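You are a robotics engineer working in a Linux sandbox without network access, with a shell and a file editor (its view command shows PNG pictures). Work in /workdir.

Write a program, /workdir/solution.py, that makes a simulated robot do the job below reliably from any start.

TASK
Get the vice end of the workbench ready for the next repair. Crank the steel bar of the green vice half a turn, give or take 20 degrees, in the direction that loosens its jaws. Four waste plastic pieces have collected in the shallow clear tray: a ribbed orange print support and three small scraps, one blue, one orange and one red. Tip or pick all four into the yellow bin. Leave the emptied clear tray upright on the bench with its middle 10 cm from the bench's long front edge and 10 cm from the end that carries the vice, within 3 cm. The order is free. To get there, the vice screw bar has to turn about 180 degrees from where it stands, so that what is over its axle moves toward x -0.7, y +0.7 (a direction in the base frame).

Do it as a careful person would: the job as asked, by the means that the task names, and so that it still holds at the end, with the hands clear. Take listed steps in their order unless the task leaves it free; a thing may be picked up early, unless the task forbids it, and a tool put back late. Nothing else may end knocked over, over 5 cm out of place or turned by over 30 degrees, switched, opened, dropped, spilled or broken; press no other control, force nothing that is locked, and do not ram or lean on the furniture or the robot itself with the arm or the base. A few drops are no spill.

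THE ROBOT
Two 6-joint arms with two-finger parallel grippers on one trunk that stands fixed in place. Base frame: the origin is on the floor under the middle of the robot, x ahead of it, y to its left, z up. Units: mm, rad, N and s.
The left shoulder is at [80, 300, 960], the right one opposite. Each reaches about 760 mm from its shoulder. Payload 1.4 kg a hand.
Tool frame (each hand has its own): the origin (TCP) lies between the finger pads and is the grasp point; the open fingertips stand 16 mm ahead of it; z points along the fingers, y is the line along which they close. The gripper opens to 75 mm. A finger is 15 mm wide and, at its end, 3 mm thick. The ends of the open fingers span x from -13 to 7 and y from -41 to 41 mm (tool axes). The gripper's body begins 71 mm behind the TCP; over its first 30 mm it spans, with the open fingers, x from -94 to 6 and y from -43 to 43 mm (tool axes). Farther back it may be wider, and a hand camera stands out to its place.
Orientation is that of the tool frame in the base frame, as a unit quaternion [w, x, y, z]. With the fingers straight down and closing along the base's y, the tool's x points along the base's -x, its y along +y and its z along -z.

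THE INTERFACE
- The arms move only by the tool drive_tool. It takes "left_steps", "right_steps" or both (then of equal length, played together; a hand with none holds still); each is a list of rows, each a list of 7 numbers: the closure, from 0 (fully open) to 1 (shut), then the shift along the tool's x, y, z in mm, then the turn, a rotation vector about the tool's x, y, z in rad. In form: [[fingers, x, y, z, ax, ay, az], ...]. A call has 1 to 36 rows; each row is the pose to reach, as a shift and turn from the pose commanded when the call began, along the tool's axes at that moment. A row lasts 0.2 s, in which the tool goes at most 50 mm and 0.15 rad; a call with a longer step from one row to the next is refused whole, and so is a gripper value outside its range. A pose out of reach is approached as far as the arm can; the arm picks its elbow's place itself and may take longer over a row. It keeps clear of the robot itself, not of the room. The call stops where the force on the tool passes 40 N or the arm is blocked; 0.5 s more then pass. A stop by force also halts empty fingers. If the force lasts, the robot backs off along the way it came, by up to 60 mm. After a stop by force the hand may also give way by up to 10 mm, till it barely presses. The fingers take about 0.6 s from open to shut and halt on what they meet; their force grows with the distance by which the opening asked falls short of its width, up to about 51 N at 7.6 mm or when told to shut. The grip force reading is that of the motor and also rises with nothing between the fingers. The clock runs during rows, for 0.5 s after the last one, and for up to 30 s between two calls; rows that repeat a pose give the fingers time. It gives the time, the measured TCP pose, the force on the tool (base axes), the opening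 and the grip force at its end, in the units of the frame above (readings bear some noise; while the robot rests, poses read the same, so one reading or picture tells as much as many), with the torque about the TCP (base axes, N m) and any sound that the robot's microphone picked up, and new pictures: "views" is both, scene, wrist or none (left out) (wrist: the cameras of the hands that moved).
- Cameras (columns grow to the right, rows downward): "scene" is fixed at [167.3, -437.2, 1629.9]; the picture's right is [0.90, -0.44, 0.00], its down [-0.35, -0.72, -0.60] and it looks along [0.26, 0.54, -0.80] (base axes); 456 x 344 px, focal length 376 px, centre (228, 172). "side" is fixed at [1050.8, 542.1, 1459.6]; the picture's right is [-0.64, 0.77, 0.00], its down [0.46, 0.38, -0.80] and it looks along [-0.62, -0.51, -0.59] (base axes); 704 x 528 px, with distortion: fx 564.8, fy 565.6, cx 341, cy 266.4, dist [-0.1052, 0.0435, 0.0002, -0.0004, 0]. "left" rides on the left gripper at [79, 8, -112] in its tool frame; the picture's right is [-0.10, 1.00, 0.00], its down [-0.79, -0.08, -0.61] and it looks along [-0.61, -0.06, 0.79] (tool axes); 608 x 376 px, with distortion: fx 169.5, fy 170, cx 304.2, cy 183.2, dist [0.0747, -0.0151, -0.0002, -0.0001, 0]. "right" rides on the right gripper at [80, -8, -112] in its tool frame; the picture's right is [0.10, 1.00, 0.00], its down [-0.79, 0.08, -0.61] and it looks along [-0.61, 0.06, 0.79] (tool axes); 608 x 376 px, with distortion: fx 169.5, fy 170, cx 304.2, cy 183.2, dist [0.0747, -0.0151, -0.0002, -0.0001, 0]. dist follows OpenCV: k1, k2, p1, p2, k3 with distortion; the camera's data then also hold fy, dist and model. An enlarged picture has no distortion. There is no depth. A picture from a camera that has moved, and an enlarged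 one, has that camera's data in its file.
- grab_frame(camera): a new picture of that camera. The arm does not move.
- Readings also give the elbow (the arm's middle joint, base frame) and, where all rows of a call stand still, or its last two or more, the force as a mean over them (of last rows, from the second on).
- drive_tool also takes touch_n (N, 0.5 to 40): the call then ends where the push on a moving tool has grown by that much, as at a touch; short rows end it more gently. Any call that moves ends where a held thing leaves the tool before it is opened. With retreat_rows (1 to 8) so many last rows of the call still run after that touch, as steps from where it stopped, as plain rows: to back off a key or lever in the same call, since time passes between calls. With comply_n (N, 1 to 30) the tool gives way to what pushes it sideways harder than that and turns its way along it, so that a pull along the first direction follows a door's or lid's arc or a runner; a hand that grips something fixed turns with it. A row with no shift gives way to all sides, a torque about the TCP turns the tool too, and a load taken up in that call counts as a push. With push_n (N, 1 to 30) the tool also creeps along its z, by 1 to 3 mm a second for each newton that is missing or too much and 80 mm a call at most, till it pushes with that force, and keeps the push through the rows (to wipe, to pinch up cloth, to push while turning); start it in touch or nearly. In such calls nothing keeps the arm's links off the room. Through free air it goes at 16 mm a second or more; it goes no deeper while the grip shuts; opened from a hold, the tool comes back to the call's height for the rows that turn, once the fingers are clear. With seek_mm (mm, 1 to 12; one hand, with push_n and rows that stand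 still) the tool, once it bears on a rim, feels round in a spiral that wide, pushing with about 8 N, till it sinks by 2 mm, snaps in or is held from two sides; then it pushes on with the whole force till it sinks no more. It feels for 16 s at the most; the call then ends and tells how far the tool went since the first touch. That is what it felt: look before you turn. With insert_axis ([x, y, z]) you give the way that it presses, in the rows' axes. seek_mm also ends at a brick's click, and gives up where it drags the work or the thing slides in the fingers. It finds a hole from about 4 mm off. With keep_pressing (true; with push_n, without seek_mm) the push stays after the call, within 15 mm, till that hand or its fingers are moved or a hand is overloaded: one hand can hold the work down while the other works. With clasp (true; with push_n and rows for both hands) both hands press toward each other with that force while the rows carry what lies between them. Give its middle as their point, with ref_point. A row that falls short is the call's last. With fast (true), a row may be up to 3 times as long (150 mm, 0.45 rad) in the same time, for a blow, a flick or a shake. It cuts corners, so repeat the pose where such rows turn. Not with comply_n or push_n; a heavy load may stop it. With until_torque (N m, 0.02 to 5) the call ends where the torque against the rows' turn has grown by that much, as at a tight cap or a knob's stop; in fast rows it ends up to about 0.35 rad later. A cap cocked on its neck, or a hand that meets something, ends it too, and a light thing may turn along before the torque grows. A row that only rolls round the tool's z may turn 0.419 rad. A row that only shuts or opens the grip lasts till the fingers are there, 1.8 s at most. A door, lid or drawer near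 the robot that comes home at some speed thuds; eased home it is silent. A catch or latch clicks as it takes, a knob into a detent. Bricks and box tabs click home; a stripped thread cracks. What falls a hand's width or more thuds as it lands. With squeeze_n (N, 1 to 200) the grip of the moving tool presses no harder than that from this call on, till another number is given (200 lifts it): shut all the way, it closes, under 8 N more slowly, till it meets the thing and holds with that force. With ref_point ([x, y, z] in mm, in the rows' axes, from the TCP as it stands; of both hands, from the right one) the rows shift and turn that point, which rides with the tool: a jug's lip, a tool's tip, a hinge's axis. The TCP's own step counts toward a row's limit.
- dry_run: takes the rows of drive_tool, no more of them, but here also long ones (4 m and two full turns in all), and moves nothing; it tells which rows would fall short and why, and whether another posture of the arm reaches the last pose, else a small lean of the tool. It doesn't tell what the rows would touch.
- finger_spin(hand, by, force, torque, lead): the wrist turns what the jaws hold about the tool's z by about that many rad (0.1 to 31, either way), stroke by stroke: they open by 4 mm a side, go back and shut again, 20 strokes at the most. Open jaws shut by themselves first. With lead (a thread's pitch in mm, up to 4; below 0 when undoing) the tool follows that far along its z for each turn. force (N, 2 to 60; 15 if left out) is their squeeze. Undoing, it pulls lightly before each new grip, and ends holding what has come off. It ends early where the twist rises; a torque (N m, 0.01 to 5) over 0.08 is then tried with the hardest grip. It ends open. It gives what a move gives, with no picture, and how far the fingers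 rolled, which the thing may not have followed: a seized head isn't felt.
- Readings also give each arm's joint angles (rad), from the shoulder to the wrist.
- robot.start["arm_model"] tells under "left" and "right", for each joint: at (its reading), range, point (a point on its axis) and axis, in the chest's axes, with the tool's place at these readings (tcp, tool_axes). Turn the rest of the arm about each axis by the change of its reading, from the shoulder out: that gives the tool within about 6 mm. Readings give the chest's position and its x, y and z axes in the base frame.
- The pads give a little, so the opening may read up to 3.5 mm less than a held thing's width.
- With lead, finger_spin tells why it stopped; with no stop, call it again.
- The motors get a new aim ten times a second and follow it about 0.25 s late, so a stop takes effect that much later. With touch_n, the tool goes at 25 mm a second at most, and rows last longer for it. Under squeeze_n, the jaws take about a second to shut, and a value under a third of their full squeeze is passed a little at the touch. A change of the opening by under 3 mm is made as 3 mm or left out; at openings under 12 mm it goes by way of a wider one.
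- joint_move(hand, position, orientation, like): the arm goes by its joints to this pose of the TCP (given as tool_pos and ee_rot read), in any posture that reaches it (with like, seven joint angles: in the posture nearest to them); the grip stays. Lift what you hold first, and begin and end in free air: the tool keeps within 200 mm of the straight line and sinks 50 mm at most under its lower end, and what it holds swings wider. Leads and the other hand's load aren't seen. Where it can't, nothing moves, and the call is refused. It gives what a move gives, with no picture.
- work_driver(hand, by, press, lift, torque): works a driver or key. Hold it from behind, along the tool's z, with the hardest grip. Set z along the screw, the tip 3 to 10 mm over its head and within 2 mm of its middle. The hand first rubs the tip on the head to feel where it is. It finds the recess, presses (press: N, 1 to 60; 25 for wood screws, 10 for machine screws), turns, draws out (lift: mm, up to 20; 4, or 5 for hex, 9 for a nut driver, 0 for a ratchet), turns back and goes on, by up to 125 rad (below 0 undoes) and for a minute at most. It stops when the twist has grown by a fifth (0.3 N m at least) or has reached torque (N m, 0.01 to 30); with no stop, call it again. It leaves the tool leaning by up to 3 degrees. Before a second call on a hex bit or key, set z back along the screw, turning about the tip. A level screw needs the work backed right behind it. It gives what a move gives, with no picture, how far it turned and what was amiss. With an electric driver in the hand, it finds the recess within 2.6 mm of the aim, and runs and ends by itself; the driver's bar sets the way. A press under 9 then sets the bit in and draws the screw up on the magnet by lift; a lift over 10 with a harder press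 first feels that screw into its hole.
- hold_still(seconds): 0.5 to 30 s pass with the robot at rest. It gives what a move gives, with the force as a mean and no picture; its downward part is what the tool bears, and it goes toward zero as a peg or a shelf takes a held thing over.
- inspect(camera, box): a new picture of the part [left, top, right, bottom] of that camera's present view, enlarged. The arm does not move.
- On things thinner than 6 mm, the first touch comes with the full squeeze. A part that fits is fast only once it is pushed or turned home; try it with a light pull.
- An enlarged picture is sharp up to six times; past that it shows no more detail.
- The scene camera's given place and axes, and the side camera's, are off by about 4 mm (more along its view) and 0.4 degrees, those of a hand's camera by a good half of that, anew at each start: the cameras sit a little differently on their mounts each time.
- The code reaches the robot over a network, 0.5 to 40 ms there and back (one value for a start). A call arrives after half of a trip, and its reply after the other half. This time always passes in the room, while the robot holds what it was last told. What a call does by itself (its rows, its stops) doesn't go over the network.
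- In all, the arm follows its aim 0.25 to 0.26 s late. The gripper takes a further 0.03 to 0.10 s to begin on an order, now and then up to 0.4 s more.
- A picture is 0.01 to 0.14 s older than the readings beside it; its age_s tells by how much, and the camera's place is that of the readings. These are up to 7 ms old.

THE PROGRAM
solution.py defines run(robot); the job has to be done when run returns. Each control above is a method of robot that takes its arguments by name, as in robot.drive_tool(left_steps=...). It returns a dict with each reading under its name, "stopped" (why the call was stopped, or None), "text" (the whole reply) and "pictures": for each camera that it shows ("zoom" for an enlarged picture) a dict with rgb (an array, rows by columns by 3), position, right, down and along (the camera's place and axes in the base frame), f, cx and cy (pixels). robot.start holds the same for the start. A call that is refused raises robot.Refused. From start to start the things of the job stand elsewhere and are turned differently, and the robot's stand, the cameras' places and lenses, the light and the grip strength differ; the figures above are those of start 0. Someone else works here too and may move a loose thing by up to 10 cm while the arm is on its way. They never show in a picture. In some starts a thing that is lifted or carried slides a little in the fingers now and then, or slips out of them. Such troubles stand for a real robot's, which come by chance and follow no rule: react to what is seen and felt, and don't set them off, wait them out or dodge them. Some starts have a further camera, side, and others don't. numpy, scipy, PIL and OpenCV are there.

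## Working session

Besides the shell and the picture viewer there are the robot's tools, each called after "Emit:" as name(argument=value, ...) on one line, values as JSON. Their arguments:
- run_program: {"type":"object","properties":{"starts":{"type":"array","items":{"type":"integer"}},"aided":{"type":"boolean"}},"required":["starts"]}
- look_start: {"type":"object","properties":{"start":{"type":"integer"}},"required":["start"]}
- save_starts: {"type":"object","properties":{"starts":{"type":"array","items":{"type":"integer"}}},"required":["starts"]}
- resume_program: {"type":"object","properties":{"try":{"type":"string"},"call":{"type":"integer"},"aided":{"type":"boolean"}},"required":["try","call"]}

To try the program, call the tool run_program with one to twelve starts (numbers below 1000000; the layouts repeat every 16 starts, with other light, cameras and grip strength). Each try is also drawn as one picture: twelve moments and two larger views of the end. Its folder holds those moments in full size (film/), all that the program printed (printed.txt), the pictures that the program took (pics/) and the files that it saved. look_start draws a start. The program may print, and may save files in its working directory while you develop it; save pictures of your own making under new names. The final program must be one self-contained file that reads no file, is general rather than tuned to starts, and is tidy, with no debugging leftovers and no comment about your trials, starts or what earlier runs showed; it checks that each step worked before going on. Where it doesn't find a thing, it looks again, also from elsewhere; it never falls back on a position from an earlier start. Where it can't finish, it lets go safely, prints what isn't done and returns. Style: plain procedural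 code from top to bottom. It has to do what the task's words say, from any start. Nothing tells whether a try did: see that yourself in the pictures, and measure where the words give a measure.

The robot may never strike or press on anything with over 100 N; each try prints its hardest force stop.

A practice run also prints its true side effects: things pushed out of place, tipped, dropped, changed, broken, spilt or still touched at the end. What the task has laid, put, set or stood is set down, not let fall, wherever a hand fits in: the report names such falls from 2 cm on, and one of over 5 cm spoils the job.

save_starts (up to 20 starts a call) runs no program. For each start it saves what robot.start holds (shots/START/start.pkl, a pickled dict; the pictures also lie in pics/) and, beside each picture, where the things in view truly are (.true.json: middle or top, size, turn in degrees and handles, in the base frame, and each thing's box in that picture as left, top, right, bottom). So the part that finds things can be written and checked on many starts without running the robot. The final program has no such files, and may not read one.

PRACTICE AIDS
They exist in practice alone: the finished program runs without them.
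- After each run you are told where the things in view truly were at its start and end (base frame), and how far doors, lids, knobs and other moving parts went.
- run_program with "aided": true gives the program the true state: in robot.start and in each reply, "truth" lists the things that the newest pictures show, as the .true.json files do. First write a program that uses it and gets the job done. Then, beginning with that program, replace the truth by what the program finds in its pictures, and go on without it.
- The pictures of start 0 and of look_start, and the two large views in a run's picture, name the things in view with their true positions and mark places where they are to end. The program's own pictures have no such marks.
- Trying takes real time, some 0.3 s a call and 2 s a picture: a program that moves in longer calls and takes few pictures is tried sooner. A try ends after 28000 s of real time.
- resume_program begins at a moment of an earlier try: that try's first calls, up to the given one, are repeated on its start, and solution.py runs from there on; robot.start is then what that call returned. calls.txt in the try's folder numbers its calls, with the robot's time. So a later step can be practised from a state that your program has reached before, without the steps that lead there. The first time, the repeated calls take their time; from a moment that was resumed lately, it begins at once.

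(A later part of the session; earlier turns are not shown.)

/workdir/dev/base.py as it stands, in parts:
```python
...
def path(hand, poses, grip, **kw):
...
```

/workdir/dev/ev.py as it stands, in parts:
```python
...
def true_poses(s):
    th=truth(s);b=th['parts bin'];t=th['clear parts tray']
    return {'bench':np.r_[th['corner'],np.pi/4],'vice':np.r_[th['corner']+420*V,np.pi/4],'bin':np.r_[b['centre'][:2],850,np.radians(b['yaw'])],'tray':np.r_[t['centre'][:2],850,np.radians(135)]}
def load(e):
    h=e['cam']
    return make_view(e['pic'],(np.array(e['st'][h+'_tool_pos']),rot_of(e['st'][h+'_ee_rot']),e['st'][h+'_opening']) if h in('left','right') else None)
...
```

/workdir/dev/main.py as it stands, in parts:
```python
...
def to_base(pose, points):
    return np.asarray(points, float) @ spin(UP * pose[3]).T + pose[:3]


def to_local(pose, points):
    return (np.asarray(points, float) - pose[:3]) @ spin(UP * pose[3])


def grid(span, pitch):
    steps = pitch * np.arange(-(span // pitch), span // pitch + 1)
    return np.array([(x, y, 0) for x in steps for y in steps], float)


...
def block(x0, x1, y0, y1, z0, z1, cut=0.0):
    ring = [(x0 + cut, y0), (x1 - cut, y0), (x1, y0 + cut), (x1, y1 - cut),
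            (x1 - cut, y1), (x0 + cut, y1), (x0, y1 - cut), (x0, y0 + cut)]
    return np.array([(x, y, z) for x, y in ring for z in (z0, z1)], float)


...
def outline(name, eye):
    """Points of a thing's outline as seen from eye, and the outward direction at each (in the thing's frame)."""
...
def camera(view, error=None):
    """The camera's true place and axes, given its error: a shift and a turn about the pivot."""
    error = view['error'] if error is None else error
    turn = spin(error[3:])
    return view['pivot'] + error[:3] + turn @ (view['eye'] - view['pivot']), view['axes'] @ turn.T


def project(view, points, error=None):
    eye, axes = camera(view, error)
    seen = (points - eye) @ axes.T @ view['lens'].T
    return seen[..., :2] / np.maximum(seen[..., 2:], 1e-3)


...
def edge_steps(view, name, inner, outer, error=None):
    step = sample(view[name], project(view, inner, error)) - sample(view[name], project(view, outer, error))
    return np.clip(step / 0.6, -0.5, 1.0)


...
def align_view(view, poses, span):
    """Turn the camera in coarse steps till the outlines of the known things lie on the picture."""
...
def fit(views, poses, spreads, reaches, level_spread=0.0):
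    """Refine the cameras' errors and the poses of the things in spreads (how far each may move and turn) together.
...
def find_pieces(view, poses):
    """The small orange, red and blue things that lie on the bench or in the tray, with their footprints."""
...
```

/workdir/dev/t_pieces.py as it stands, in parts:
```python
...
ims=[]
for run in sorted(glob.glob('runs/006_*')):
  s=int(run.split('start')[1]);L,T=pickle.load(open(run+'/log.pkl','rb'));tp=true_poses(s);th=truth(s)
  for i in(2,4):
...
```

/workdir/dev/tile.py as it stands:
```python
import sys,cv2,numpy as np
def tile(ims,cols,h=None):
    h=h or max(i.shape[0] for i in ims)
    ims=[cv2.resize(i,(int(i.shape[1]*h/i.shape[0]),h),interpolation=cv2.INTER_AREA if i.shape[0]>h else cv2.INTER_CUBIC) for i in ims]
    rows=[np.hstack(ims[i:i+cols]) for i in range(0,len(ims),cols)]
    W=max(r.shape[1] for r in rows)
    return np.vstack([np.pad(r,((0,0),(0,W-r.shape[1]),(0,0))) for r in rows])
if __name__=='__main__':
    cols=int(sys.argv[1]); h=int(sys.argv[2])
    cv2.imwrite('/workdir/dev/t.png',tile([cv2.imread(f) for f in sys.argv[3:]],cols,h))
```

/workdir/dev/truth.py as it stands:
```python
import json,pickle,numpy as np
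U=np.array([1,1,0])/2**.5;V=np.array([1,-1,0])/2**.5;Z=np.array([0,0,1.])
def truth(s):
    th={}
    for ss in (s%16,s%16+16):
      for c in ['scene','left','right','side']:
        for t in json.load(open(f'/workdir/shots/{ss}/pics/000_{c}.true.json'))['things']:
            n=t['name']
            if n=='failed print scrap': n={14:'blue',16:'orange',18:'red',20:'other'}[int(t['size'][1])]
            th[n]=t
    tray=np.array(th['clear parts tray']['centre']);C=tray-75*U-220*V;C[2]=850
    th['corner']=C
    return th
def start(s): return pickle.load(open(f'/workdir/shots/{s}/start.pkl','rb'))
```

View /workdir/dev/t.png

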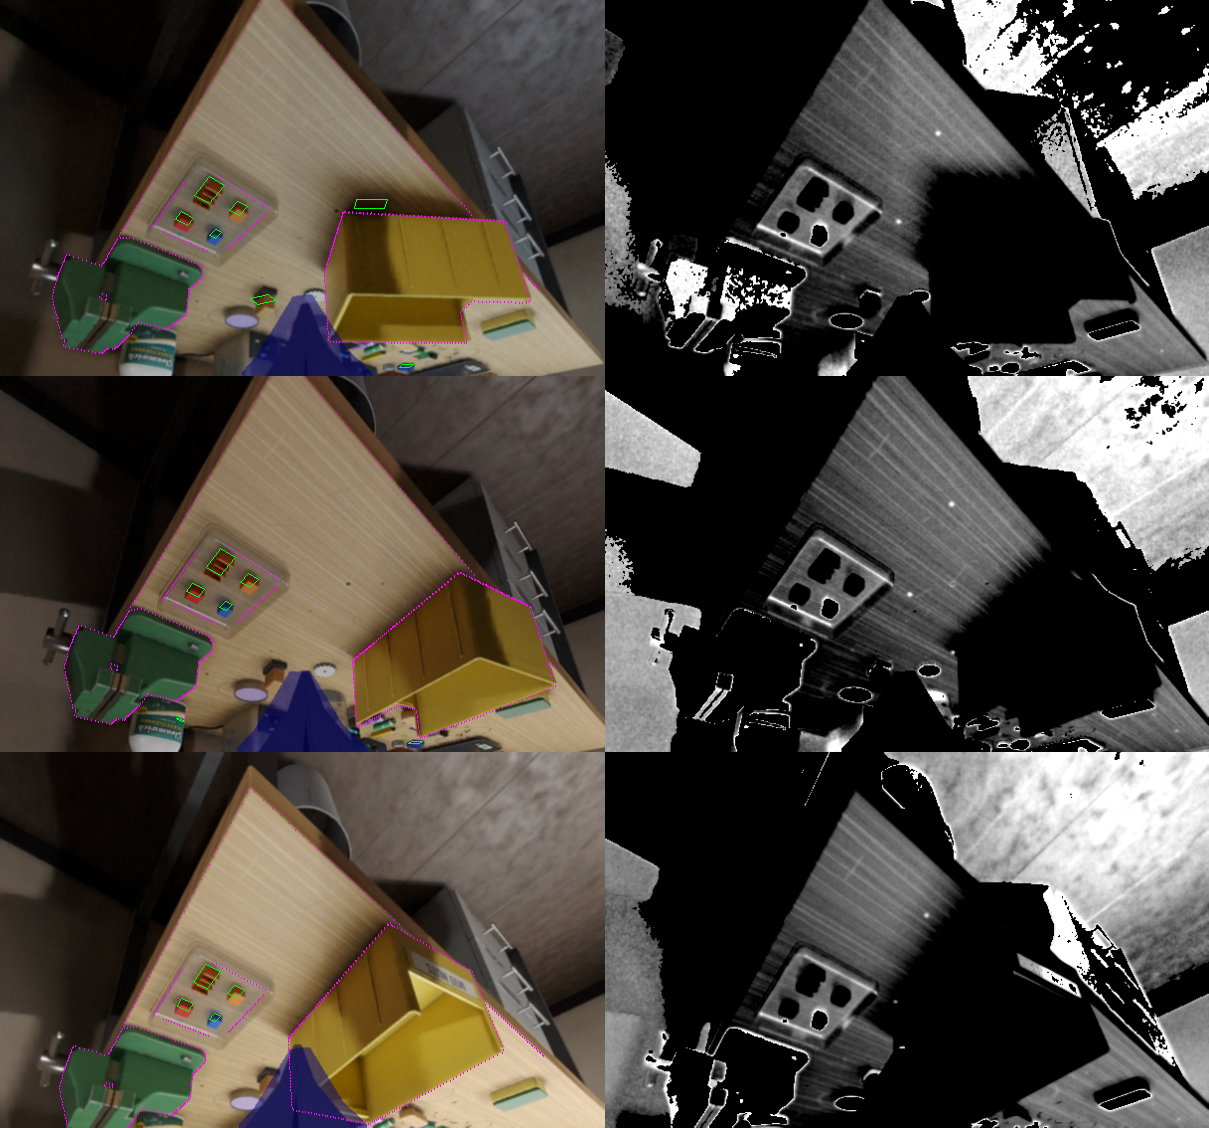

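```bash
cd /workdir; cat > dev/t_tray3.py <<'E'
import sys;sys.path.insert(0,'dev')
from ev import *
VV=[]
for run in sorted(glob.glob('runs/006_*')):
  s=int(run.split('start')[1]);L,T=pickle.load(open(run+'/log.pkl','rb'));tp=true_poses(s);th=truth(s)
  for i in(2,4,3):
    v=load(L[i]);align_view(v,tp,.1);P,q=fit([v],tp,{n:(0,0) for n in('bench','vice','bin')},(14,8,4,3));VV.append((v,tp))
    if i==3:continue
    R,G,B=v['rgb'].transpose(2,0,1);grey=(R+G+B)/3;out=[]
    for p in find_pieces(v,P):
        if p['colour']=='orange':
            a,b=p['size']/2;m=cv2.fillConvexPoly(np.zeros(grey.shape,np.uint8),cv2.convexHull(project(v,to_base(p['pose'],block(-a,a,-b,b,0,12))).astype(np.int32)),1)>0
            m&=v['orange']>.5
            out.append((p['in_tray'],np.median(v['vivid'][m]).round(2),np.median(((R-G)/(grey+12))[m]).round(2),np.median(((G-B)/(grey+12))[m]).round(2),int(np.percentile(R[m],80)/np.median(R[abs(v['tray'])<.5])*100)))
    print(s,*['%d:%.2f %.2f %.2f %d |'%o for o in out])
def tmap(v,k,lim):
    R,G,B=v['rgb'].transpose(2,0,1);grey=(R+G+B)/3;m=(R-B)/(grey+12);m0=np.nanmedian((m+v['tray']/11))
    return np.where((abs(m-m0)<lim)&(grey>35)&np.isfinite(v['bench']),-k*(m-m0),np.nan).astype(np.float32)
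for k,lim,gi,go in((11,.22,5,5),(11,.35,5,5),(7,.35,5,5),(7,.35,2,6),(5,.35,2,6),(7,.35,3,9),(7,.35,1,5)):
    res=[]
    for v,tp in VV:
        w=dict(v);w['tray']=tmap(v,k,lim);t=tp['tray'];sh=grid(48,4)+[1.3,.7,0];best=[-1,-1];arg=None
        for yaw in t[3]+np.radians([-38,-22,-10,-2,2,10,22,38,60,80,90,100,120]):
            pose=np.append(t[:3],yaw);p,o=(a[::2] for a in outline('tray',to_local(pose,camera(v)[0])))
            st=edge_steps(w,'tray',to_base(pose,p-gi*o)+sh[:,None],to_base(pose,p+go*o)+sh[:,None]);sc=np.nansum(st,1)/np.maximum(np.isfinite(st).sum(1),.7*len(p))
            near=(np.linalg.norm(sh,axis=1)<10)&(abs(yaw-t[3])<.2)
            if near.any() and sc[near].max()>best[0]:best[0]=sc[near].max();arg=np.linalg.norm(sh[near][sc[near].argmax()])
            best[1]=max(best[1],sc[~near].max())
        res.append(best+[arg])
    res=np.array(res);print(k,lim,gi,go,'true min/mean %.2f %.2f  false max %.2f margin min/mean %.2f %.2f err %.1f'%(res[:,0].min(),res[:,0].mean(),res[:,1].max(),(res[:,0]-res[:,1]).min(),(res[:,0]-res[:,1]).mean(),res[:,2].mean()))
E
python dev/t_tray3.py
```

```text
33 1:0.65 0.66 0.35 72 | 1:0.49 0.46 0.35 111 | 0:0.44 0.40 0.37 71 |
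33 1:0.79 0.79 0.39 90 | 1:0.45 0.44 0.35 113 | 0:0.43 0.40 0.38 70 |
34 1:0.66 0.73 0.42 71 | 1:0.49 0.52 0.42 110 | 0:0.42 0.46 0.42 67 |
34 1:0.78 0.85 0.43 86 | 1:0.49 0.53 0.45 110 |
35 1:0.78 0.84 0.39 72 | 1:0.45 0.50 0.40 112 |
35 1:0.85 0.92 0.42 90 | 1:0.42 0.47 0.40 113 | 0:0.43 0.45 0.44 75 |
36 1:0.75 0.86 0.38 70 | 1:0.49 0.57 0.45 112 |
36 1:0.77 0.90 0.44 91 | 1:0.47 0.58 0.46 113 |
39 1:0.71 0.74 0.37 72 | 1:0.47 0.46 0.38 112 | 0:0.46 0.42 0.43 75 |
39 1:0.80 0.84 0.40 93 | 1:0.43 0.44 0.38 117 | 0:0.43 0.42 0.43 76 |
40 1:0.74 0.77 0.37 73 | 0:0.41 0.40 0.40 23 | 1:0.50 0.50 0.40 113 | 0:0.47 0.45 0.42 74 |
40 1:0.80 0.85 0.41 94 | 1:0.47 0.51 0.40 119 | 0:0.44 0.46 0.42 75 |
41 1:0.69 0.71 0.38 73 | 1:0.48 0.46 0.42 115 |
41 1:0.78 0.83 0.42 94 | 1:0.44 0.47 0.42 120 |
42 1:0.79 0.90 0.34 69 | 1:0.51 0.58 0.42 111 |
42 1:0.81 0.93 0.40 88 | 1:0.49 0.58 0.42 111 |
44 1:0.71 0.87 0.38 73 | 1:0.49 0.60 0.43 114 |
44 1:0.77 0.95 0.42 91 | 1:0.47 0.62 0.43 115 |
46 1:0.71 0.78 0.41 78 | 1:0.43 0.49 0.42 117 |
46 1:0.81 0.90 0.43 94 | 1:0.40 0.47 0.42 117 |
11 0.22 5 5 true min/mean 0.81 0.92  false max 0.88 margin min/mean -0.03 0.11 err 3.3
11 0.35 5 5 true min/mean 0.82 0.92  false max 0.88 margin min/mean -0.00 0.12 err 3.4
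7 0.35 5 5 true min/mean 0.73 0.85  false max 0.82 margin min/mean -0.04 0.12 err 3.7
7 0.35 2 6 true min/mean 0.72 0.88  false max 0.83 margin min/mean 0.09 0.18 err 3.9
5 0.35 2 6 true min/mean 0.59 0.79  false max 0.81 margin min/mean 0.06 0.18 err 3.7
7 0.35 3 9 true min/mean 0.84 0.92  false max 0.81 margin min/mean 0.10 0.18 err 3.5
7 0.35 1 5 true min/mean 0.61 0.82  false max 0.78 margin min/mean 0.03 0.16 err 4.2
```

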